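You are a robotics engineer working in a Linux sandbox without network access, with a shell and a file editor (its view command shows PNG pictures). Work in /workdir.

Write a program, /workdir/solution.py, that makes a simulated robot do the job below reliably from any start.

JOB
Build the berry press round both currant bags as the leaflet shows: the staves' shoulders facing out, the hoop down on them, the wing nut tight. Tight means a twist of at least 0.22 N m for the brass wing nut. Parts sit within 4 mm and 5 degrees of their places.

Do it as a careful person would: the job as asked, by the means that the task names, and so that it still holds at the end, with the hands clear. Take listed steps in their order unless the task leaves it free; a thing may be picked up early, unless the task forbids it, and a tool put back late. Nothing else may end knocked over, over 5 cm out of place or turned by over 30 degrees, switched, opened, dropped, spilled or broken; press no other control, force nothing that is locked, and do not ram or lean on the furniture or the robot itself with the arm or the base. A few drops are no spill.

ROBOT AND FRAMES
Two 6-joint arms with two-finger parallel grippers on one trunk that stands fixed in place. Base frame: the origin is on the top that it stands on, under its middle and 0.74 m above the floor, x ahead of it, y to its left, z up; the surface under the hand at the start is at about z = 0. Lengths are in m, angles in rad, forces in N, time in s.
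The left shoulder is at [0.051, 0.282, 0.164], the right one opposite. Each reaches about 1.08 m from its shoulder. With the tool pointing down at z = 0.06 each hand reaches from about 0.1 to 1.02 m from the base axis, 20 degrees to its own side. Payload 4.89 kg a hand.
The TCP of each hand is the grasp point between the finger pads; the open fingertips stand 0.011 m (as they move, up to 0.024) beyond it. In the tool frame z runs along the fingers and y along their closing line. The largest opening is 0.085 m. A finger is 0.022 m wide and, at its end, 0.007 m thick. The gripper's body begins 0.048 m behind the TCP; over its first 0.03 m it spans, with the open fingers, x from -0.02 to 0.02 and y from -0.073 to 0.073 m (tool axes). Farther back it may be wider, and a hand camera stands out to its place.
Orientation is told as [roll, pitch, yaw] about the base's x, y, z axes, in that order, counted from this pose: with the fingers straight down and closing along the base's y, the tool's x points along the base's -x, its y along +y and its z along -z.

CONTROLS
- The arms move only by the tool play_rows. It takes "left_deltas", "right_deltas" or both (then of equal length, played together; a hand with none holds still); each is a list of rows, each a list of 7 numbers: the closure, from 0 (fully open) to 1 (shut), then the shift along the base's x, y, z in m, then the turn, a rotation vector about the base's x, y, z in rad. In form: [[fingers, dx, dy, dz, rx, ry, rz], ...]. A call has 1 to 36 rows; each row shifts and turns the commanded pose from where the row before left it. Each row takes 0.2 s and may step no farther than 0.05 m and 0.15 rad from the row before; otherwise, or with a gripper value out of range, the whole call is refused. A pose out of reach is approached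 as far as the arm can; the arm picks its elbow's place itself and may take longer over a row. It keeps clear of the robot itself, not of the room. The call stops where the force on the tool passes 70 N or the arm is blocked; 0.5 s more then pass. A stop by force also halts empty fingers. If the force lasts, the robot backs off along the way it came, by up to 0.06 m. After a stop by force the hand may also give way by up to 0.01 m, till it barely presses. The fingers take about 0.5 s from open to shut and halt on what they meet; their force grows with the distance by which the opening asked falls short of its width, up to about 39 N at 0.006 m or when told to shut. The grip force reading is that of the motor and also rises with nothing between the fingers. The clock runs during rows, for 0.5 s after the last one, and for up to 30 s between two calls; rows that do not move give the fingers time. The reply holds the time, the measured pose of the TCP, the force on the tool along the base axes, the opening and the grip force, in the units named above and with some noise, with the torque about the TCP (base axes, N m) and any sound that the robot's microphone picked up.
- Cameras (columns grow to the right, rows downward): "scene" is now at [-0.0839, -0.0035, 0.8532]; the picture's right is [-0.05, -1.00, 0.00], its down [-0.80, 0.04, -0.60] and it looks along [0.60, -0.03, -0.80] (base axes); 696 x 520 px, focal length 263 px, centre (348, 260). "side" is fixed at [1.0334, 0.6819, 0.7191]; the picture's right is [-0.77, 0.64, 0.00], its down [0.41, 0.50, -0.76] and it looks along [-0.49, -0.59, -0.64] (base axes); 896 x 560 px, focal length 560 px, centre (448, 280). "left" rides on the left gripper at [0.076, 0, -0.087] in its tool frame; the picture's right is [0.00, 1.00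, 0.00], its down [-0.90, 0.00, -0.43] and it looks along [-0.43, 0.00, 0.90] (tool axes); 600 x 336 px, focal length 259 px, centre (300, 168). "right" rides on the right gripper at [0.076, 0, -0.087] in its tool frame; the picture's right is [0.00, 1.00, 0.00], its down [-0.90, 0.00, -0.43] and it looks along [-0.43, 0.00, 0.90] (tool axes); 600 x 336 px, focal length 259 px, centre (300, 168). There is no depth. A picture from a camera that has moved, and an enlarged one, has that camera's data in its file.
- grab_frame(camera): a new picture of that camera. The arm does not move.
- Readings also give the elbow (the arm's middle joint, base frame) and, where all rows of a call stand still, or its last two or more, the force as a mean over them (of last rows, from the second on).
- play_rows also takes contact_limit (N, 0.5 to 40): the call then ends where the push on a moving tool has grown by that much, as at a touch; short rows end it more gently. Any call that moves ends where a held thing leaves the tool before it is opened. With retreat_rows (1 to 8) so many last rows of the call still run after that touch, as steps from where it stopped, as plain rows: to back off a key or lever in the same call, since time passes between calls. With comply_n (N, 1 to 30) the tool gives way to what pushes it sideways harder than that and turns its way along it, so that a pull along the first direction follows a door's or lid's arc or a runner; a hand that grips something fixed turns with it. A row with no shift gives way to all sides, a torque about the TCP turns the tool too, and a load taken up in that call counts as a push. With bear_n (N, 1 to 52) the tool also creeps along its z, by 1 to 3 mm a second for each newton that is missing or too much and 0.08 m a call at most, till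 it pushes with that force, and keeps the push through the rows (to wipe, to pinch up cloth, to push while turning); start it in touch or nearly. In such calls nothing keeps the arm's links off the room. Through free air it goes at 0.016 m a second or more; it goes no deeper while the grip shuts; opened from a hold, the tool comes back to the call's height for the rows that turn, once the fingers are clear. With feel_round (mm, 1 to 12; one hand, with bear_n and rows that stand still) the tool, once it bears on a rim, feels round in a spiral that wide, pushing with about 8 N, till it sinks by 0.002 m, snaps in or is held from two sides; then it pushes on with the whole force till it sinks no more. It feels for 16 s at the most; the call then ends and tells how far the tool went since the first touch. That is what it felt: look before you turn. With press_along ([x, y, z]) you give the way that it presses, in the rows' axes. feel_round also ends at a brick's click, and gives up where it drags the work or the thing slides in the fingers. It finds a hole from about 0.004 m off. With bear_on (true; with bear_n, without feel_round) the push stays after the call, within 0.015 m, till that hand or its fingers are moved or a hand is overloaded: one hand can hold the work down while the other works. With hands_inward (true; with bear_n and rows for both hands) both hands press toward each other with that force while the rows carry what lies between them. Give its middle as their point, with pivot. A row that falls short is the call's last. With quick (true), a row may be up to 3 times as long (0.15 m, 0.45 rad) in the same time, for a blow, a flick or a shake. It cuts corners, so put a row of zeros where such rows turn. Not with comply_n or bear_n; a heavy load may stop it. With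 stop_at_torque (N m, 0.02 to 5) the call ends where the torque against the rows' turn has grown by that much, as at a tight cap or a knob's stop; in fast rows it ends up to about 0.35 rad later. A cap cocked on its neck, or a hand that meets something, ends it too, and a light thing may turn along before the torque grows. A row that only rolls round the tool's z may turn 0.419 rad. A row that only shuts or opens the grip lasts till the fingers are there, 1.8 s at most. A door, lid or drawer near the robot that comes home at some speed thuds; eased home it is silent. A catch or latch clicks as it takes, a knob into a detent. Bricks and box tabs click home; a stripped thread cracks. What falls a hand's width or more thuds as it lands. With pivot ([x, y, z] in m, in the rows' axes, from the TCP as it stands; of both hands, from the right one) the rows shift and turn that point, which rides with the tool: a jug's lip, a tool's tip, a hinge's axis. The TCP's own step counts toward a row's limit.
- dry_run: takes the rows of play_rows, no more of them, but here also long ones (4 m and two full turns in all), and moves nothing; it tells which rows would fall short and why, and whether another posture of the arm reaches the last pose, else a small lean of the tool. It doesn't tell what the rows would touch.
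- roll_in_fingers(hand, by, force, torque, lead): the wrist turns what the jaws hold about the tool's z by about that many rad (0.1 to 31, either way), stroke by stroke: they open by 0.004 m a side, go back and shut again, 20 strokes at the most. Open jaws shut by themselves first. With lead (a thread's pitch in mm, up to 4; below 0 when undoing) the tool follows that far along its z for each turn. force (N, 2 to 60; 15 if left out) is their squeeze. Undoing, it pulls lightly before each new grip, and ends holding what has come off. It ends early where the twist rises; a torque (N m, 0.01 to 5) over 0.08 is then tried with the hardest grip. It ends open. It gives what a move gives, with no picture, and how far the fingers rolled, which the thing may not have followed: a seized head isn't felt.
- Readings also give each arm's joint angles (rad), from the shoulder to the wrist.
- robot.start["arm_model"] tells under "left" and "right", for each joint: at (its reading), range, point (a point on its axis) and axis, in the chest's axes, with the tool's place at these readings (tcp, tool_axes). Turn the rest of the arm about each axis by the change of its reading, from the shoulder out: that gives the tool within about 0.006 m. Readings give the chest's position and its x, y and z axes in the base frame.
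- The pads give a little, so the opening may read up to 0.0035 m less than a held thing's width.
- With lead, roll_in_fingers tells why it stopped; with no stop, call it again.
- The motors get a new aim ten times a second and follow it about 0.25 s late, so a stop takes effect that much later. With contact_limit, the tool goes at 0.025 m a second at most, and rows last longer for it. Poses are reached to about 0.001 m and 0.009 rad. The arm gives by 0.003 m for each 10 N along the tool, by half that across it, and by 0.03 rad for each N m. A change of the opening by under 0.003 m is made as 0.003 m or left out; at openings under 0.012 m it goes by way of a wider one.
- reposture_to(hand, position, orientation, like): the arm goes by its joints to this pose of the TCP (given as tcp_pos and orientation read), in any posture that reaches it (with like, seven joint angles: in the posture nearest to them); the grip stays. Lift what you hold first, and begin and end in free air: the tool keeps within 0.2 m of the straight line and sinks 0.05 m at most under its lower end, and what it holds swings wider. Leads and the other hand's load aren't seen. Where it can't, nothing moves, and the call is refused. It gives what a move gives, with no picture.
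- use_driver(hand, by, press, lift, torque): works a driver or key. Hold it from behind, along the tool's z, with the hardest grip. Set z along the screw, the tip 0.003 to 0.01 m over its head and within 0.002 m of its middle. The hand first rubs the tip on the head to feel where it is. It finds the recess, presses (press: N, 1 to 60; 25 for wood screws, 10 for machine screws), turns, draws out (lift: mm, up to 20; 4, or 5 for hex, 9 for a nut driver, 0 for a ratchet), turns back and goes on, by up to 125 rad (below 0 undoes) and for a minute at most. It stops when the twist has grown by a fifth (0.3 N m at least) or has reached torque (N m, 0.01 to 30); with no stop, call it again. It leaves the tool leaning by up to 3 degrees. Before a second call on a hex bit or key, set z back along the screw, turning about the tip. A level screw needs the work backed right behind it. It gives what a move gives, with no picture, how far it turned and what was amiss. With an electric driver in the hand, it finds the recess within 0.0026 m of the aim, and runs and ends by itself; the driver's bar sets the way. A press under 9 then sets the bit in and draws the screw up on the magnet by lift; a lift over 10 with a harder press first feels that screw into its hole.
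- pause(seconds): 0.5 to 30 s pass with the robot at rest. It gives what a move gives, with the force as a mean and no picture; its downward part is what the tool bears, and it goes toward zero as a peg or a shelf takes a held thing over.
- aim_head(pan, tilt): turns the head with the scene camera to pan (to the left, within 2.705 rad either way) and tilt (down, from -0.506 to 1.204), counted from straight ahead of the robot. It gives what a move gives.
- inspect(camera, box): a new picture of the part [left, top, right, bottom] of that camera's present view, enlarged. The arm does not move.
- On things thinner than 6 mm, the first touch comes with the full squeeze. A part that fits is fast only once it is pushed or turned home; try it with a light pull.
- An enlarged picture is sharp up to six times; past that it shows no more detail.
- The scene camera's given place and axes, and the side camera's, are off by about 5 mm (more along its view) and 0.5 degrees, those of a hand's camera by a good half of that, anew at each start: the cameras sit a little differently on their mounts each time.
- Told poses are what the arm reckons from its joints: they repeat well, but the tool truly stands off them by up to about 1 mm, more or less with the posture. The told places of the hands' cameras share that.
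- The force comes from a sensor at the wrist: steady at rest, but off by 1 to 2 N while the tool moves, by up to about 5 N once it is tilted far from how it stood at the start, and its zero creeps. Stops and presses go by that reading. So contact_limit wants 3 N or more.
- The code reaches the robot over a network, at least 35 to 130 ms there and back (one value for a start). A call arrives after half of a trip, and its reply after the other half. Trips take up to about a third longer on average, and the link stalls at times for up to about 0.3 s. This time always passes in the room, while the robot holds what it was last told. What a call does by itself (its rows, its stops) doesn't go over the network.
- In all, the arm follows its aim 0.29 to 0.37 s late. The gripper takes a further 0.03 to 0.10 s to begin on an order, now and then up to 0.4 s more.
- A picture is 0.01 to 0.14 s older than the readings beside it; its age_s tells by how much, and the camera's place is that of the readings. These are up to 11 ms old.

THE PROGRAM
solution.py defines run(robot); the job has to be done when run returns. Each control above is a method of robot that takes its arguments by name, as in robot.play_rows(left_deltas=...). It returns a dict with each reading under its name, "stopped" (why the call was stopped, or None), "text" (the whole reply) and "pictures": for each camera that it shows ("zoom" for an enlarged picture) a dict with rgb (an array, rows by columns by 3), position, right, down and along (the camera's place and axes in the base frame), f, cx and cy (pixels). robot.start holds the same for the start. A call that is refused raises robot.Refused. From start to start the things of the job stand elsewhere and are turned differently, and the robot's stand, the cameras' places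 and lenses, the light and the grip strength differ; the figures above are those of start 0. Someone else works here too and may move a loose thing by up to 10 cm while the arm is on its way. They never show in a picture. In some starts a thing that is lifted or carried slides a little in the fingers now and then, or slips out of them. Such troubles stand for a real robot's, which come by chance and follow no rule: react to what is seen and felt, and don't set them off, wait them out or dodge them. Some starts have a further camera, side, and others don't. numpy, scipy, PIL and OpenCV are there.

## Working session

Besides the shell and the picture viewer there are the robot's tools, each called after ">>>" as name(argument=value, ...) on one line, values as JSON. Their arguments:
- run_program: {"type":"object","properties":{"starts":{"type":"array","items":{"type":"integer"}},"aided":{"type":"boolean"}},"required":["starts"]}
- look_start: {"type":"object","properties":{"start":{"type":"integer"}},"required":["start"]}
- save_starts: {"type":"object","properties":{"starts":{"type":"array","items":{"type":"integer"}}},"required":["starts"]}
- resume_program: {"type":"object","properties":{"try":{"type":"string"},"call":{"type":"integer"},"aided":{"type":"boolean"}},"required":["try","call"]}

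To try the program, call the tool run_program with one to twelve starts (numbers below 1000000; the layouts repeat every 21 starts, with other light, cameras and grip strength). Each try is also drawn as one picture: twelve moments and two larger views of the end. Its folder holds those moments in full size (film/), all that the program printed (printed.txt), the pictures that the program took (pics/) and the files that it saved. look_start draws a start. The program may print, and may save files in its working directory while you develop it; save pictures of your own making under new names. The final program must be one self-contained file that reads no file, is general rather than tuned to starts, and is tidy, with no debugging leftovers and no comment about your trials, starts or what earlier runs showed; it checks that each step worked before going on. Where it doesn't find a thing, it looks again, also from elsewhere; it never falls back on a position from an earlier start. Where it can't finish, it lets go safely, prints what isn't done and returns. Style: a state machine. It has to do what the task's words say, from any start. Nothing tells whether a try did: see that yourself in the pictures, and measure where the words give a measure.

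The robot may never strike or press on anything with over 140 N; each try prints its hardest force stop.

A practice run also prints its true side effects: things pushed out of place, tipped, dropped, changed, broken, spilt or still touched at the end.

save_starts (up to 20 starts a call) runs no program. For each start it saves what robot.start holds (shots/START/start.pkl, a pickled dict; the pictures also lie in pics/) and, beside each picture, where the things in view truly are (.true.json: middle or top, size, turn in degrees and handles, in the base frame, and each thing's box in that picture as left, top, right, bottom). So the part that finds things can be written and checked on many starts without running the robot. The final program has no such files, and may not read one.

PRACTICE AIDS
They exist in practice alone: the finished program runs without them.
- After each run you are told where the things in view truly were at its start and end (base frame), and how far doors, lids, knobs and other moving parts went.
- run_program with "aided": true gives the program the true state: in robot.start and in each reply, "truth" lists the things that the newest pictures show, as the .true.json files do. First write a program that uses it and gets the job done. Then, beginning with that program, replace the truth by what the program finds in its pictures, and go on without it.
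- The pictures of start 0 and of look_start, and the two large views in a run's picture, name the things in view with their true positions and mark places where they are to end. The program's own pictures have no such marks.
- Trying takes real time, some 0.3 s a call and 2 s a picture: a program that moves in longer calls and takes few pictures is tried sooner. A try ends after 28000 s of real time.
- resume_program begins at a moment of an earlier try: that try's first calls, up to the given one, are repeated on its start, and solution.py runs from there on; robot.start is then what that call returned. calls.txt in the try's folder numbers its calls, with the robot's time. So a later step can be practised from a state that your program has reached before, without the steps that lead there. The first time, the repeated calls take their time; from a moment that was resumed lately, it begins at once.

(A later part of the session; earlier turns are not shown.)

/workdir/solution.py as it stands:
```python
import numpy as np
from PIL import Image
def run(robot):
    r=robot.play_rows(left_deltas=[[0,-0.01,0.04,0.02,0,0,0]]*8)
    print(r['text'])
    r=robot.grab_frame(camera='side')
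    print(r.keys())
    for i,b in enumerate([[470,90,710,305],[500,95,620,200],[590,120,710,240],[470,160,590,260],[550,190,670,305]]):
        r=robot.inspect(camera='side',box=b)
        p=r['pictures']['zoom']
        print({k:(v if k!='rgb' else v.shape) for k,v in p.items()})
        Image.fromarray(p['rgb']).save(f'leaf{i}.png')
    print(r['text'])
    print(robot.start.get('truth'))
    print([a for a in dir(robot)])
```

>>> run_program(starts=[0], aided=true)

```text
start 0: the program ran to its end; ended at 4 s after 7 calls; force stops 0; side effects: none; picture: runs/002_start0/film.png
truly, at the start (base frame, m): red press base middle [0.479, -0.011, 0.099], turned 94.0 degrees; oak press stave middle [0.419, -0.435, 0.056], turned -178.0 degrees; oak press stave middle [0.362, -0.423, 0.048], turned 153.0 degrees; oak press stave middle [0.416, -0.323, 0.056], turned -178.0 degrees; oak press stave middle [0.343, -0.256, 0.048], turned -91.0 degrees; oak press stave middle [0.346, -0.326, 0.048], turned 76.0 degrees; oak press stave middle [0.544, -0.44, 0.056], turned 60.0 degrees; oak press stave middle [0.53, -0.375, 0.056], turned -77.0 degrees; oak press stave middle [0.48, -0.321, 0.056], turned 2.0 degrees; oak press stave middle [0.345, -0.206, 0.048], turned 128.0 degrees; oak press stave middle [0.477, -0.209, 0.056], turned 2.0 degrees; muslin currant bag middle [0.557, -0.249, 0.043], turned 92.0 degrees; half-round press board middle [0.654, 0.365, 0.021], turned 74.0 degrees; dark press block middle [0.658, 0.461, 0.012], turned 81.0 degrees; muslin currant bag middle [0.637, -0.433, 0.043], turned -100.0 degrees; half-round press board middle [0.609, 0.233, 0.022], turned -90.0 degrees
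truly, at the end (base frame, m): red press base middle [0.479, -0.011, 0.099], turned 94.0 degrees; oak press stave middle [0.419, -0.435, 0.056], turned -178.0 degrees; oak press stave middle [0.362, -0.423, 0.048], turned 153.0 degrees; oak press stave middle [0.416, -0.323, 0.056], turned -178.0 degrees; oak press stave middle [0.343, -0.256, 0.048], turned -91.0 degrees; oak press stave middle [0.346, -0.326, 0.048], turned 76.0 degrees; oak press stave middle [0.544, -0.44, 0.056], turned 60.0 degrees; oak press stave middle [0.53, -0.375, 0.056], turned -77.0 degrees; oak press stave middle [0.48, -0.321, 0.056], turned 2.0 degrees; oak press stave middle [0.345, -0.206, 0.048], turned 128.0 degrees; oak press stave middle [0.477, -0.209, 0.056], turned 2.0 degrees; muslin currant bag middle [0.557, -0.249, 0.043], turned 92.0 degrees; half-round press board middle [0.654, 0.365, 0.021], turned 74.0 degrees; dark press block middle [0.658, 0.461, 0.012], turned 81.0 degrees; muslin currant bag middle [0.637, -0.433, 0.043], turned -100.0 degrees; half-round press board middle [0.609, 0.233, 0.022], turned -90.0 degrees
'centre': [0.362, -0.423, 0.048], 'size': [0.018, 0.03, 0.096], 'yaw': 153.0, 'tilt': 0, 'foot_top_z': [0.0, 0.096]}, {'name': 'oak press stave', 'centre': [0.416, -0.323, 0.056], 'size': [0.018, 0.03, 0.096], 'yaw': -178.0, 'tilt': 0, 'foot_top_z': [0.008, 0.104]}, {'name': 'oak press stave', 'centre': [0.343, -0.256, 0.048], 'size': [0.018, 0.03, 0.096], 'yaw': -91.0, 'tilt': 0, 'foot_top_z': [0.0, 0.096]}, {'name': 'oak press stave', 'centre': [0.346, -0.326, 0.048], 'size': [0.018, 0.03, 0.096], 'yaw': 76.0, 'tilt': 0, 'foot_top_z': [0.0, 0.096]}, {'name': 'oak press stave', 'centre': [0.544, -0.44, 0.056], 'size': [0.018, 0.03, 0.096], 'yaw':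 60.0, 'tilt': 0, 'foot_top_z': [0.008, 0.104]}, {'name': 'oak press stave', 'centre': [0.53, -0.375, 0.056], 'size': [0.018, 0.03, 0.096], 'yaw': -77.0, 'tilt': 0, 'foot_top_z': [0.008, 0.104]}, {'name': 'oak press stave', 'centre': [0.48, -0.321, 0.056], 'size': [0.018, 0.03, 0.096], 'yaw': 2.0, 'tilt': 0, 'foot_top_z': [0.008, 0.104]}, {'name': 'oak press stave', 'centre': [0.345, -0.206, 0.048], 'size': [0.018, 0.03, 0.096], 'yaw': 128.0, 'tilt': 0, 'foot_top_z': [0.0, 0.096]}, {'name': 'oak press stave', 'centre': [0.477, -0.209, 0.056], 'size': [0.018, 0.03, 0.096], 'yaw': 2.0, 'tilt': 0, 'foot_top_z': [0.008, 0.104]}, {'name': 'muslin currant bag', 'centre': [0.557, -0.249, 0.043], 'size': [0.102, 0.044, 0.07], 'yaw': 92.0, 'tilt': 0, 'foot_top_z': [0.008, 0.078]}, {'name': 'half-round press board', 'centre': [0.654, 0.365, 0.021], 'size': [0.111, 0.048, 0.028], 'yaw': 74.0, 'tilt': 11, 'foot_top_z': [0.0, 0.042]}, {'name': 'dark press block', 'centre': [0.658, 0.461, 0.012], 'size': [0.024, 0.09, 0.024], 'yaw': 81.0, 'tilt': 0, 'foot_top_z': [0.0, 0.024]}, {'name': 'muslin currant bag', 'centre': [0.637, -0.433, 0.043], 'size': [0.102, 0.044, 0.07], 'yaw': -100.0, 'tilt': 0, 'foot_top_z': [0.008, 0.078]}, {'name': 'half-round press board', 'centre': [0.609, 0.233, 0.022], 'size': [0.111, 0.048, 0.028], 'yaw': -90.0, 'tilt': 0, 'foot_top_z': [0.008, 0.036]}]
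['Refused', '__class__', '__delattr__', '__dict__', '__dir__', '__doc__', '__eq__', '__firstlineno__', '__format__', '__ge__', '__getattr__', '__getattribute__', '__getstate__', '__gt__', '__hash__', '__init__', '__init_subclass__', '__le__', '__lt__', '__module__', '__ne__', '__new__', '__reduce__', '__reduce_ex__', '__repr__', '__setattr__', '__sizeof__', '__static_attributes__', '__str__', '__subclasshook__', '__weakref__', '_answer', '_n', 'start']
```

```bash
cd /workdir && ls -R runs/002_start0 && head -c 3000 runs/002_start0/printed.txt; cat runs/002_start0/calls.txt
```

```text
runs/002_start0:
calls.txt
film
film.png
leaf0.png
leaf1.png
leaf2.png
leaf3.png
leaf4.png
pics
printed.txt
solution.py

runs/002_start0/film:
00_0s.png
01_0s.png
02_0s.png
03_0s.png
04_0s.png
05_0s.png
06_4s.png
07_4s.png
08_4s.png
09_4s.png
10_4s.png
11_4s.png

runs/002_start0/pics:
000_left.json
000_left.png
000_right.json
000_right.png
000_scene.json
000_scene.png
000_side.json
000_side.png
002_side.json
002_side.png
003_zoom.json
003_zoom.png
004_zoom.json
004_zoom.png
005_zoom.json
005_zoom.png
006_zoom.json
006_zoom.png
007_zoom.json
007_zoom.png
clock: 2.3
left_tcp_pos: [0.4182, 0.576, 0.4933]
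left_orientation: [-0.003, -0.002, 0.0]
left_force: [0.1, -0.4, 0.2]
left_wrist_torque: [0.05, 0.01, 0.0]
left_grip_width: 0.0853
left_gripper_force: 0.0
left_joint angles: [-0.763, -0.22, 0.0, 1.379, 1.159, 1.567, -0.763]
left_elbow: [-0.0021, 0.3509, 0.5789]
right_tcp_pos: [0.5089, -0.2358, 0.3699]
right_orientation: [0.0, 0.0, 0.0]
right_force: [-0.2, 0.0, 0.0]
right_wrist_torque: [0.01, -0.04, 0.0]
right_grip_width: 0.0853
right_gripper_force: 0.0
right_joint angles: [0.108, -0.059, 0.0, 1.569, 1.51, 1.571, 0.11]
right_elbow: [0.034, -0.416, 0.588]
left joints allow a turn about the tool's z of: [2.269, -3.665]
chest position: [-0.0001, -0.0001, 0.1639]
chest axes: [[1.0, 0.0001, 0.0], [-0.0001, 1.0, 0.0], [0.0, 0.0, 1.0]]
head pan, tilt: [-0.045, 0.927]
dict_keys(['stopped', 'text', 'taken', 'truth', 'pictures'])
{'position': array([1.0334, 0.6819, 0.7191]), 'right': array([-0.7688,  0.6395,  0.    ]), 'down': array([ 0.4124,  0.4958, -0.7643]), 'along': array([-0.4887, -0.5876, -0.6449]), 'f': 1458.8, 'cx': 78.1, 'cy': 494.9, 'age_s': 0.037, 'rgb': (560, 896, 3)}
{'position': array([1.0334, 0.6819, 0.7191]), 'right': array([-0.7688,  0.6395,  0.    ]), 'down': array([ 0.4124,  0.4958, -0.7643]), 'along': array([-0.4887, -0.5876, -0.6449]), 'f': 2987.1, 'cx': -149.3, 'cy': 986.7, 'age_s': 0.036, 'rgb': (560, 896, 3)}
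{'position': array([1.0334, 0.6819, 0.7191]), 'right': array([-0.7688,  0.6395,  0.    ]), 'down': array([ 0.4124,  0.4958, -0.7643]), 'along': array([-0.4887, -0.5876, -0.6449]), 'f': 2613.7, 'cx': -494.7, 'cy': 746.7, 'age_s': 0.033, 'rgb': (560, 896, 3)}
{'position': array([1.0334, 0.6819, 0.7191]), 'right': array([-0.7688,  0.6395,  0.    ]), 'down': array([ 0.4124,  0.4958, -0.7643]), 'along': array([-0.4887, -0.5876, -0.6449]), 'f': 3136.4, 'cx': -11.2, 'cy': 672.0, 'age_s': 0.049, 'rgb': (560, 896, 3)}
{'position': array([1.0334, 0.6819, 0.7191]), 'right': array([-0.7688,  0.6395,  0.    ]), 'down': array([ 0.4124,  0.4958, -0.7643]), 'along': array([-0.4887, -0.5876, -0.6449]), 'f': 2727.3, 'cx': -340.9, 'cy': 438.3, 'age_s': 0.048, 'rgb': (560, 896, 3)}
4.87 times; it has an f, cx and cy of its own
[{'name': 'red press base', 'centre': [0.479, -0.011, 0.099], 'size': [0.216, 0.236, 0.197], 'yaw': 94.0, 'tilt': 0, 'foot_top_z': [0.0, 0.197]}, {'name': 'oak press stave', 'centre': [0.419, -0.435, 0.056], 'size': [0.018, 0.03, 0.096], 'yaw': -178.0, 'tilt': 0, 'foot_top_z': [0.008, 0.104]}, {'name': 'oak press stave', 'centre': [0.362, -0.423, 0.048], 'size': [0.018, 0.03, 0.096], 'yaw': 153.0, 'tilt': 0, 'foot_top_z': [0.0, 0.096]}, {'name': 'oak press stave', 'centre': [0.416, -0.323, 0.056], 'size': [0.018, 0.03, 0.096], 'yaw': -178.0, 'tilt': 0, 'foot_top_z': [0.008, 0.104]}, {'name': 'oak press stave', 'centre': [0.343, -0.256, 0.048], 'size': [0.018, 0.03, 0.096], 'yaw': -91.0, 'tilt': 0, 'foot_top_z': [0.0, 0.096]}, {'name': 'oak press stave', 'centre': [0.346, -0.3261 2.3 s play_rows
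2 2.4 s grab_frame
3 2.4 s inspect
4 2.7 s inspect
5 3.1 s inspect
6 3.4 s inspect
7 3.7 s inspect
```

```bash
cd /workdir && python3 - <<'E'
import numpy as np, cv2, json
from PIL import Image
im=np.array(Image.open('runs/002_start0/leaf0.png'))
Image.fromarray(im).save('/tmp/a.png')
E
```

```text
(no output)
```

View /tmp/a.png

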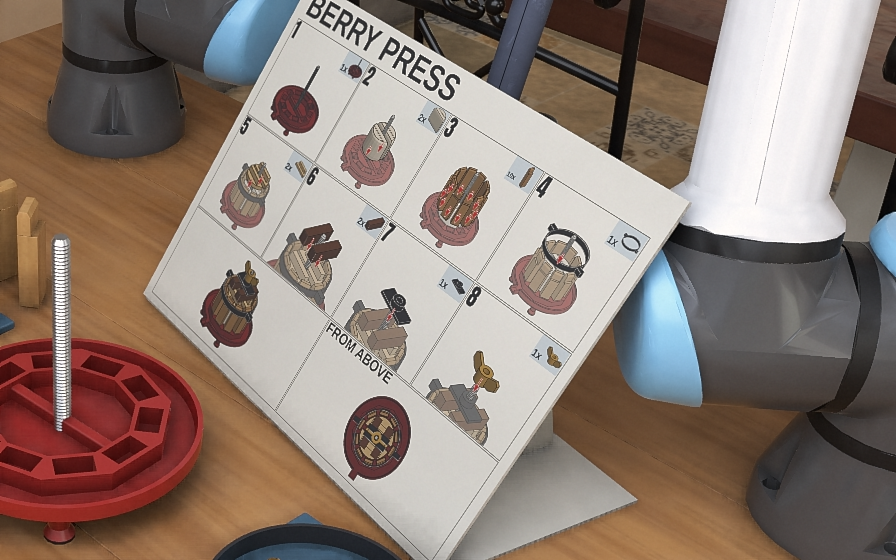

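```bash
mkdir -p /workdir/dev && cd /workdir && cat > dev/x0.py <<'E'
import numpy as np, os, sys, time
from scipy.spatial.transform import Rotation as Rot
R0=np.diag([-1.,1,-1])
def ori(rpy): return Rot.from_euler('xyz',rpy).as_matrix()@R0
def Rz(a): return Rot.from_rotvec([0,0,a]).as_matrix()
def Ry(a): return Rot.from_rotvec([0,a,0]).as_matrix()
def Rx(a): return Rot.from_rotvec([a,0,0]).as_matrix()
CP=np.array([0.076,0,-0.087]); CA=np.array([-0.431,0,0.9023])
class A:
    def __init__(s,robot):
        s.r=robot; s.last=robot.start; s.g={'left':0,'right':0}
    def pose(s,h): return np.array(s.last[h+'_tcp_pos']),ori(s.last[h+'_orientation'])
    def play(s,h,rows,**k):
        for i in range(0,len(rows),36):
            s.last=s.r.play_rows(**{h+'_deltas':rows[i:i+36]},**k)
            if s.last['stopped']: print('STOP',s.last['stopped']); break
        return s.last
    def go(s,h,p,R,g=None,step=0.045,**k):
        if g is not None: s.g[h]=g
        p0,Ra=s.pose(h); d=np.array(p)-p0; w=Rot.from_matrix(R@Ra.T).as_rotvec()
        n=int(max(1,np.ceil(np.linalg.norm(d)/step),np.ceil(np.linalg.norm(w)/0.14)))
        s.play(h,[[s.g[h],*(d/n),*(w/n)]]*n+[[s.g[h],0,0,0,0,0,0]],**k)
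        p1,R1=s.pose(h)
        print(h,'go',np.round(p,4),'err mm',np.round((p1-p)*1e3,1),'rot',np.round(Rot.from_matrix(R1@R.T).as_rotvec(),4),'F',s.last[h+'_force'],'q',s.last[h+'_joint angles'])
    def view(s,h,t,dist,yaw,lean):
        """camera looks at t; lean = angle of the view from straight down"""
        R=Rz(yaw)@Ry(np.radians(25.5)-lean)@R0
        s.go(h,np.array(t)-R@CA*dist-R@CP,R)
    def shot(s,h,z=1):
        if z==1: return s.r.grab_frame(camera=h)['pictures'][h]
        return s.r.inspect(camera=h,box=[300-300/z,168-168/z,300+300/z,168+168/z])['pictures']['zoom']
E
cat dev/x0.py > solution.py; cat >> solution.py <<'E'
def run(robot):
    print(os.getcwd(), os.cpu_count(), os.path.exists('/workdir/dev/x0.py'))
    a=A(robot)
    a.go('right',[0.45,-0.5,0.4],R0)
    a.go('left',[0.55,0.2,0.4],Rz(-1.5)@R0)
    print(a.last.keys(), a.last.get('pictures'), a.last.get('taken'))
    a.go('left',[0.55,0.1,0.4],Rz(-2.9)@R0)
    a.view('left',[0.21,0.04,0.15],0.40,-np.pi,np.radians(55))
    t=time.time()
    a.shot('left')
    print('t',time.time()-t)
    for x in (200,260,320):
        for y in (100,140,180):
            pass
    for b in ([200,80,400,192],[200,150,400,262]):
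        robot.inspect(camera='left',box=b)
    for x in (205,295):
        for y in (95,140,190):
            robot.inspect(camera='left',box=[x,y,x+100,y+56])
    print('t',time.time()-t)
E
```

```text
(no output)
```

>>> run_program(starts=[0])

```text
start 0: the program ran to its end; ended at 11 s after 13 calls; force stops 0; side effects: none; picture: runs/003_start0/film.png
truly, at the start (base frame, m): red press base middle [0.479, -0.011, 0.099], turned 94.0 degrees; oak press stave middle [0.419, -0.435, 0.056], turned -178.0 degrees; oak press stave middle [0.362, -0.423, 0.048], turned 153.0 degrees; oak press stave middle [0.416, -0.323, 0.056], turned -178.0 degrees; oak press stave middle [0.343, -0.256, 0.048], turned -91.0 degrees; oak press stave middle [0.346, -0.326, 0.048], turned 76.0 degrees; oak press stave middle [0.544, -0.44, 0.056], turned 60.0 degrees; oak press stave middle [0.53, -0.375, 0.056], turned -77.0 degrees; oak press stave middle [0.48, -0.321, 0.056], turned 2.0 degrees; oak press stave middle [0.345, -0.206, 0.048], turned 128.0 degrees; oak press stave middle [0.477, -0.209, 0.056], turned 2.0 degrees; muslin currant bag middle [0.557, -0.249, 0.043], turned 92.0 degrees; half-round press board middle [0.654, 0.365, 0.021], turned 74.0 degrees; dark press block middle [0.658, 0.461, 0.012], turned 81.0 degrees; muslin currant bag middle [0.637, -0.433, 0.043], turned -100.0 degrees; half-round press board middle [0.609, 0.233, 0.022], turned -90.0 degrees
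truly, at the end (base frame, m): red press base middle [0.479, -0.011, 0.099], turned 94.0 degrees; oak press stave middle [0.419, -0.435, 0.056], turned -178.0 degrees; oak press stave middle [0.362, -0.423, 0.048], turned 153.0 degrees; oak press stave middle [0.416, -0.323, 0.056], turned -178.0 degrees; oak press stave middle [0.343, -0.256, 0.048], turned -91.0 degrees; oak press stave middle [0.346, -0.326, 0.048], turned 76.0 degrees; oak press stave middle [0.544, -0.44, 0.056], turned 60.0 degrees; oak press stave middle [0.53, -0.375, 0.056], turned -77.0 degrees; oak press stave middle [0.48, -0.321, 0.056], turned 2.0 degrees; oak press stave middle [0.345, -0.206, 0.048], turned 128.0 degrees; oak press stave middle [0.477, -0.209, 0.056], turned 2.0 degrees; muslin currant bag middle [0.557, -0.249, 0.043], turned 92.0 degrees; half-round press board middle [0.654, 0.365, 0.021], turned 74.0 degrees; dark press block middle [0.658, 0.461, 0.012], turned 81.0 degrees; muslin currant bag middle [0.637, -0.433, 0.043], turned -100.0 degrees; half-round press board middle [0.609, 0.233, 0.022], turned -90.0 degrees
/workdir/runs/003_start0 2 True
right go [ 0.45 -0.5   0.4 ] err mm [-0.3  0.2  0.3] rot [0.002 0.    0.   ] F [-0.1, 0.5, 0.4] q [-0.546, -0.265, 0.0, 1.662, 1.396, 1.569, -0.546]
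left go [0.55 0.2  0.4 ] err mm [-0.3 -0.1  0.8] rot [-0.002  -0.0001  0.003 ] F [-0.1, 0.3, -0.3] q [0.169, 0.075, 0.0, 1.356, 1.429, 1.569, -1.328]
dict_keys(['stopped', 'text', 'clock', 'left_tcp_pos', 'left_orientation', 'left_force', 'left_wrist_torque', 'left_grip_width', 'left_gripper_force', 'left_joint angles', 'left_elbow', 'right_tcp_pos', 'right_orientation', 'right_force', 'right_wrist_torque', 'right_grip_width', 'right_gripper_force', 'right_joint angles', 'right_elbow', "left joints allow a turn about the tool's z of", 'chest position', 'chest axes', 'head pan, tilt', 'pictures']) {} None
left go [0.55 0.1  0.4 ] err mm [-0.2  0.5 -0.7] rot [ 0.0039 -0.0032 -0.002 ] F [0.0, 0.2, -0.1] q [0.349, 0.192, 0.0, 1.223, 1.419, 1.576, -2.553]
left go [0.4288 0.04   0.3409] err mm [-0.2 -0.2  0.6] rot [-0.0043  0.0021  0.0029] F [0.6, -0.4, 1.0] q [0.442, 0.295, 0.0, 1.208, 1.03, 1.354, -2.752]
t 0.9808599948883057
t 4.171318054199219
```

```bash
cd /workdir && ls runs/003_start0/pics | grep png | tr '\n' ' '; python3 - <<'E'
from PIL import Image
import glob
fs=sorted(glob.glob('/workdir/runs/003_start0/pics/0*.png'))
fs=[f for f in fs if '/000' not in f]
W=Image.new('RGB',(1800,1008))
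for i,f in enumerate(fs[:9]):
    im=Image.open(f); print(im.size); W.paste(im.resize((600,336)),((i%3)*600,(i//3)*336))
W.save('/tmp/a.png')
E
```

```text
000_left.png 000_right.png 000_scene.png 000_side.png 007_left.png 008_zoom.png 009_zoom.png 010_zoom.png 011_zoom.png 012_zoom.png 013_zoom.png 014_zoom.png 015_zoom.png (600, 336)
(600, 336)
(600, 336)
(600, 336)
(600, 336)
(600, 336)
(600, 336)
(600, 336)
(600, 336)
```

View /tmp/a.png

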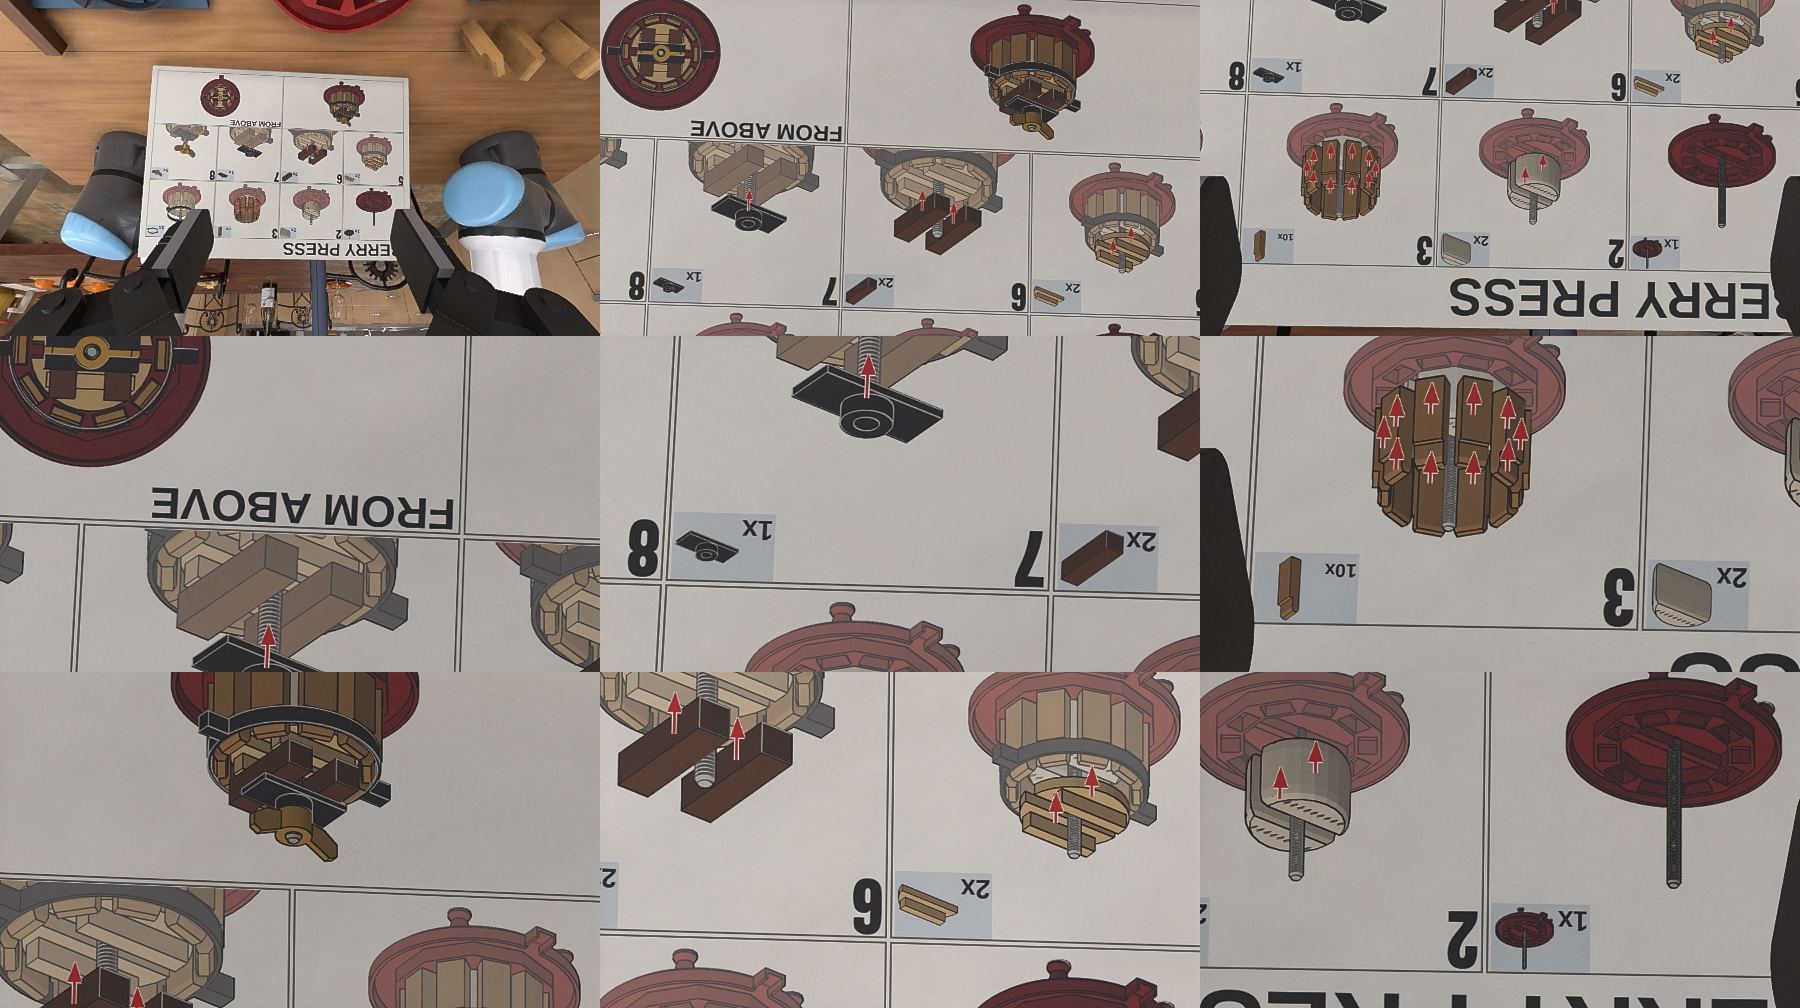

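```bash
cd /workdir && cat dev/x0.py > solution.py; cat >> solution.py <<'E'
import pickle
def run(robot):
    a=A(robot); S={}
    def sh(n,h,z):
        p=dict(a.shot(h,z)); p['tcp'],p['R']=a.pose(h); S[n]=p
    a.go('right',[0.45,-0.5,0.4],R0)
    a.go('left',[0.55,0.2,0.4],Rz(-1.5)@R0)
    a.go('left',[0.55,0.1,0.4],Rz(-2.9)@R0)
    a.view('left',[0.21,0.04,0.15],0.40,-np.pi,np.radians(55))
    for n,(x,y) in dict(above=(220,97),s4=(180,205),s8=(182,148),fin=(345,103)).items():
        S[n]=robot.inspect(camera='left',box=[x-42,y-23.5,x+42,y+23.5])['pictures']['zoom']
    a.go('left',[0.55,0.1,0.4],Rz(-2.9)@R0)
    B=[0.479,-0.011,0.04]
    for i,(yaw,lean,d) in enumerate([(-3.0,0,.38),(-3.0,40,.42),(-1.57,0,.38),(-1.57,50,.45),(-0.8,25,.38),(0,0,.38),(0,30,.40),(1.2,25,.40)]):
        a.view('left',B,d,yaw,np.radians(lean)); sh(f'base{i}','left',1.6)
        if i==2: sh('basez','left',4)
    for n,t,z in (('hoop',[0.475,0.255,0.015],1.6),('board',[0.609,0.233,0.02],3),('block',[0.658,0.461,0.012],3)):
        for i,(yaw,lean,d) in enumerate([(0,0,.28),(0,45,.28),(-1.57,45,.28),(-2.8,45,.28)]):
            if n=='block' and i in(1,3): continue
            if n=='hoop': d=0.33
            a.view('left',t,d,yaw,np.radians(lean)); sh(f'{n}{i}','left',z)
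            if n=='hoop': sh(f'nut{i}','left',5)
        a.view('left',t,.35,-1.4,0.3)
    a.go('left',[0.45,0.5,0.4],R0)
    for n,t,z in (('bag',[0.557,-0.249,0.043],2.5),('plate',[0.64,-0.3,0.01],3),('stave',[0.477,-0.209,0.056],2.5)):
        for i,(yaw,lean,d) in enumerate([(0,0,.33),(0,35,.33),(1.57,45,.33),(2.8,50,.33)]):
            a.view('right',t,d,yaw,np.radians(lean)); sh(f'{n}{i}','right',z)
        a.view('right',t,.38,1.4,0.3)
    pickle.dump(S,open('S.pkl','wb'))
E
```

```text
(no output)
```

>>> run_program(starts=[0])

```text
start 0: the program ran to its end; ended at 115 s after 81 calls; force stops 0; side effects: none; picture: runs/004_start0/film.png
truly, at the start (base frame, m): red press base middle [0.479, -0.011, 0.099], turned 94.0 degrees; oak press stave middle [0.419, -0.435, 0.056], turned -178.0 degrees; oak press stave middle [0.362, -0.423, 0.048], turned 153.0 degrees; oak press stave middle [0.416, -0.323, 0.056], turned -178.0 degrees; oak press stave middle [0.343, -0.256, 0.048], turned -91.0 degrees; oak press stave middle [0.346, -0.326, 0.048], turned 76.0 degrees; oak press stave middle [0.544, -0.44, 0.056], turned 60.0 degrees; oak press stave middle [0.53, -0.375, 0.056], turned -77.0 degrees; oak press stave middle [0.48, -0.321, 0.056], turned 2.0 degrees; oak press stave middle [0.345, -0.206, 0.048], turned 128.0 degrees; oak press stave middle [0.477, -0.209, 0.056], turned 2.0 degrees; muslin currant bag middle [0.557, -0.249, 0.043], turned 92.0 degrees; half-round press board middle [0.654, 0.365, 0.021], turned 74.0 degrees; dark press block middle [0.658, 0.461, 0.012], turned 81.0 degrees; muslin currant bag middle [0.637, -0.433, 0.043], turned -100.0 degrees; half-round press board middle [0.609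, 0.233, 0.022], turned -90.0 degrees
truly, at the end (base frame, m): red press base middle [0.479, -0.011, 0.099], turned 94.0 degrees; oak press stave middle [0.419, -0.435, 0.056], turned -178.0 degrees; oak press stave middle [0.362, -0.423, 0.048], turned 153.0 degrees; oak press stave middle [0.416, -0.323, 0.056], turned -178.0 degrees; oak press stave middle [0.343, -0.256, 0.048], turned -91.0 degrees; oak press stave middle [0.346, -0.326, 0.048], turned 76.0 degrees; oak press stave middle [0.544, -0.44, 0.056], turned 60.0 degrees; oak press stave middle [0.53, -0.375, 0.056], turned -77.0 degrees; oak press stave middle [0.48, -0.321, 0.056], turned 2.0 degrees; oak press stave middle [0.345, -0.206, 0.048], turned 128.0 degrees; oak press stave middle [0.477, -0.209, 0.056], turned 2.0 degrees; muslin currant bag middle [0.557, -0.249, 0.043], turned 92.0 degrees; half-round press board middle [0.654, 0.365, 0.021], turned 74.0 degrees; dark press block middle [0.658, 0.461, 0.012], turned 81.0 degrees; muslin currant bag middle [0.637, -0.433, 0.043], turned -100.0 degrees; half-round press board middle [0.609, 0.233, 0.022], turned -90.0 degrees
 ] err mm [-1.  -0.2 -0.3] rot [ 0.004 -0.003 -0.002] F [0.8, -0.5, 0.4] q [-0.546, -0.271, 0.0, 1.667, 1.401, 1.571, -0.548]
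right go [ 0.588  -0.249   0.2617] err mm [ 0.5  0.3 -0. ] rot [ 0.     -0.0021  0.001 ] F [-0.1, 1.2, -0.6] q [0.059, 0.387, 0.0, 1.271, 1.216, 1.546, 0.052]
right go [ 0.4569 -0.249   0.2399] err mm [ 0.1 -0.1 -0.6] rot [0.002  0.0048 0.0003] F [0.3, 0.0, 1.0] q [0.099, -0.237, 0.0, 2.105, 2.028, 1.585, 0.098]
right go [ 0.5569 -0.3818  0.2196] err mm [-0.7 -0.6  0.5] rot [ 0.0037 -0.0047 -0.0027] F [0.6, 0.0, 0.5] q [-0.361, 0.021, 0.0, 1.887, 1.787, 1.248, -1.948]
right go [ 0.6961 -0.2985  0.2073] err mm [-0.3 -0.2  0.7] rot [-0.0024  0.0013  0.0022] F [-0.5, 1.1, 0.1] q [-0.063, 0.607, 0.0, 1.077, 1.271, 1.461, -2.887]
right go [ 0.5485 -0.2981  0.3089] err mm [-0.   0.4  0.3] rot [-0.0047 -0.0042  0.0007] F [-0.4, 0.2, 0.1] q [0.047, 0.023, 0.0, 1.644, 1.641, 1.716, -1.351]
right go [ 0.671  -0.3     0.2287] err mm [-0.4  0.7 -0.4] rot [ 0.0027 -0.0031 -0.0033] F [-1.2, 1.1, 0.2] q [-0.021, 0.572, 0.0, 1.079, 1.21, 1.574, -0.017]
right go [ 0.5399 -0.3     0.2069] err mm [-0.4  0.2  0.2] rot [-0.0029  0.0058 -0.0045] F [0.1, 0.2, 0.8] q [-0.03, -0.047, 0.0, 2.035, 2.149, 1.569, -0.026]
right go [ 0.6399 -0.4328  0.1866] err mm [ 0.9 -0.7  0.1] rot [0.0067 0.0019 0.0067] F [-0.1, -0.3, 0.5] q [-0.393, 0.265, 0.0, 1.688, 1.812, 1.253, -1.991]
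right go [ 0.7791 -0.3495  0.1743] err mm [ 0.6  0.2 -0.1] rot [-0.0045 -0.0044 -0.0008] F [-0.7, 1.0, 0.2] q [-0.119, 0.852, 0.0, 0.74, 1.178, 1.482, -2.936]
right go [ 0.6315 -0.3491  0.2759] err mm [-0.7 -0.3 -0.4] rot [ 0.004  -0.0007 -0.    ] F [-0.3, 0.3, 0.1] q [-0.052, 0.199, 0.0, 1.536, 1.719, 1.712, -1.45]
right go [ 0.508  -0.209   0.2747] err mm [-0.5 -0.2 -0.5] rot [-0.0045  0.0019  0.0042] F [-0.3, 0.8, -0.3] q [0.138, 0.229, 0.0, 1.45, 1.236, 1.517, 0.124]
right go [ 0.3769 -0.209   0.2529] err mm [ 0.9  0.1 -0.6] rot [0.0069 0.0018 0.0031] F [0.1, -0.3, 0.7] q [0.25, -0.387, 0.0, 2.169, 1.943, 1.604, 0.244]
right go [ 0.4769 -0.3418  0.2326] err mm [ 0.  -0.4  0.5] rot [ 0.0037 -0.0028 -0.005 ] F [0.7, -0.1, 0.6] q [-0.337, -0.195, 0.0, 2.047, 1.74, 1.246, -1.92]
right go [ 0.6161 -0.2585  0.2203] err mm [0.2 0.4 0.4] rot [-0.003   0.0025  0.0047] F [-0.5, 0.9, 0.1] q [-0.007, 0.421, 0.0, 1.333, 1.344, 1.438, -2.84]
right go [ 0.4685 -0.2581  0.3219] err mm [ 1.  -0.6  0.2] rot [-0.0055 -0.0031 -0.0014] F [-0.1, 1.0, -0.1] q [0.147, -0.124, 0.0, 1.745, 1.58, 1.714, -1.248]
```

```bash
cd /workdir && cp runs/004_start0/S.pkl dev/S4.pkl && cat > dev/mont.py <<'E'
from PIL import Image, ImageDraw
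import numpy as np
def mont(ims,path='/tmp/a.png',cols=3,scale=1.0,labels=None):
    ims=[Image.fromarray(np.ascontiguousarray(i)) if isinstance(i,np.ndarray) else i for i in ims]
    w=int(max(i.size[0] for i in ims)*scale); h=int(max(i.size[1] for i in ims)*scale)
    rows=-(-len(ims)//cols)
    W=Image.new('RGB',(w*min(cols,len(ims)),h*rows))
    for k,i in enumerate(ims):
        i=i.resize((int(i.size[0]*scale),int(i.size[1]*scale)),Image.LANCZOS)
        if labels: ImageDraw.Draw(i).text((3,3),str(labels[k]),fill='yellow')
        W.paste(i,((k%cols)*w,(k//cols)*h))
    W.save(path)
E
python3 - <<'E'
import pickle,sys
sys.path.insert(0,'/workdir/dev')
from mont import *
S=pickle.load(open('/workdir/dev/S4.pkl','rb'))
mont([S[k]['rgb'][::-1,::-1] for k in ('above','s4','s8','fin')],'/tmp/a.png',2,1.2)
ks=[k for k in S if k.startswith('base')]
mont([S[k]['rgb'] for k in ks],'/tmp/b.png',3,labels=ks)
E
```

```text
(no output)
```

View /tmp/a.png

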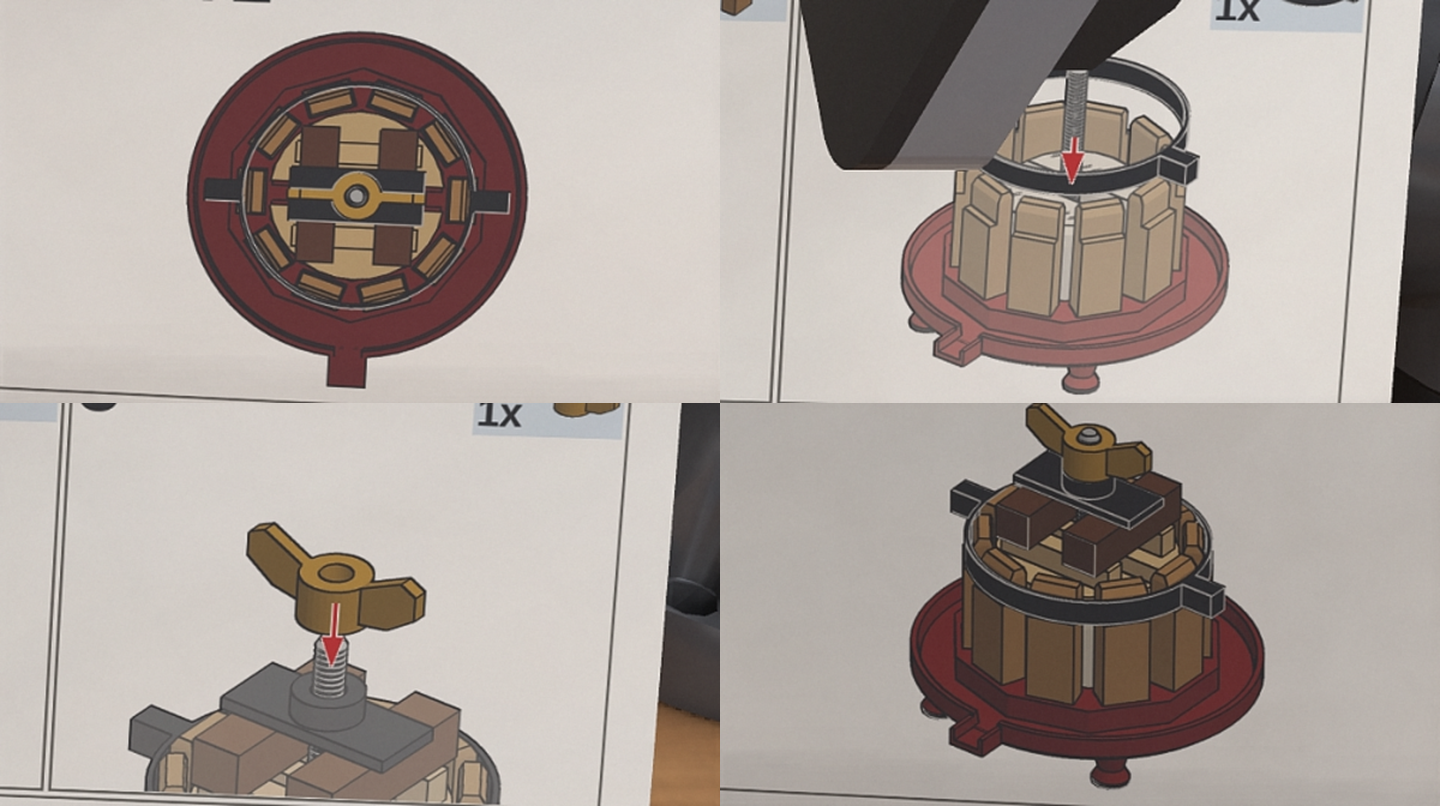

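View /tmp/b.png

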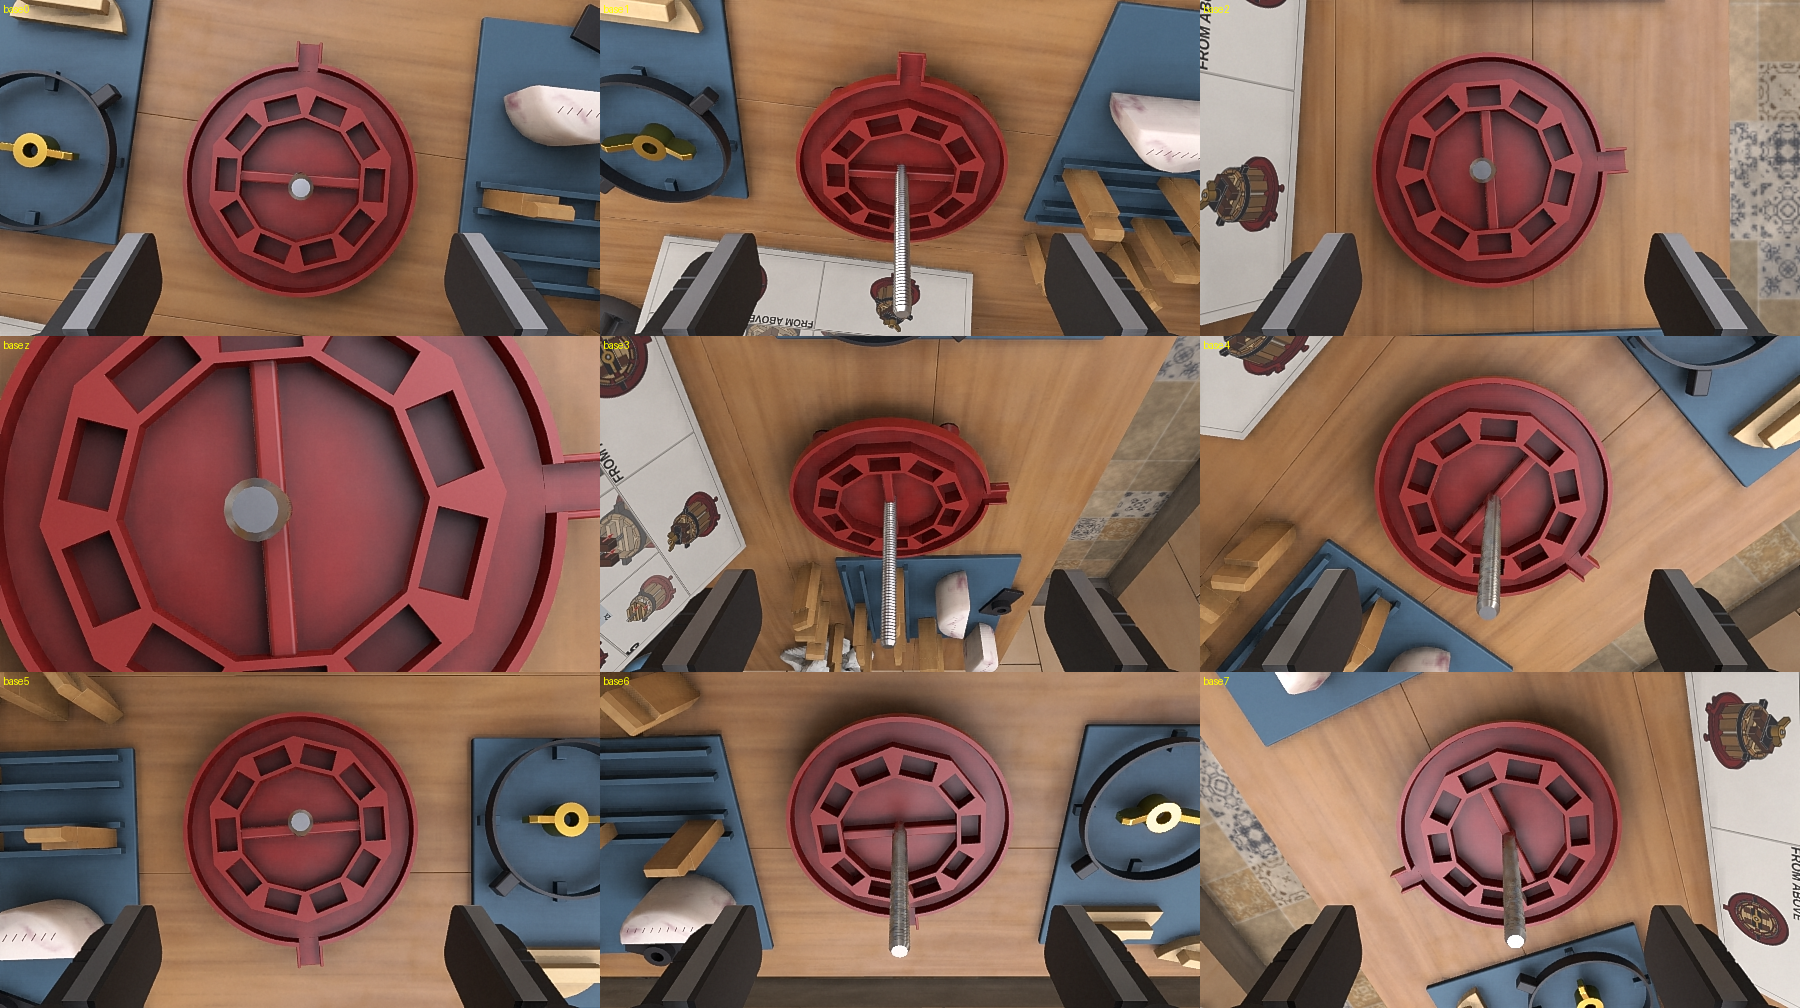

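```bash
cd /workdir && python3 - <<'E'
import pickle,sys
sys.path.insert(0,'/workdir/dev')
from mont import *
S=pickle.load(open('/workdir/dev/S4.pkl','rb'))
ks=['hoop0','hoop1','hoop3','nut0','nut1','nut2','board0','board1','board2','board3','block0','block2']
mont([S[k]['rgb'] for k in ks],'/tmp/a.png',3,labels=ks)
ks=[k for k in S if k[:3] in('bag','pla','sta')]
mont([S[k]['rgb'] for k in ks],'/tmp/b.png',3,labels=ks)
E
```

```text
(no output)
```

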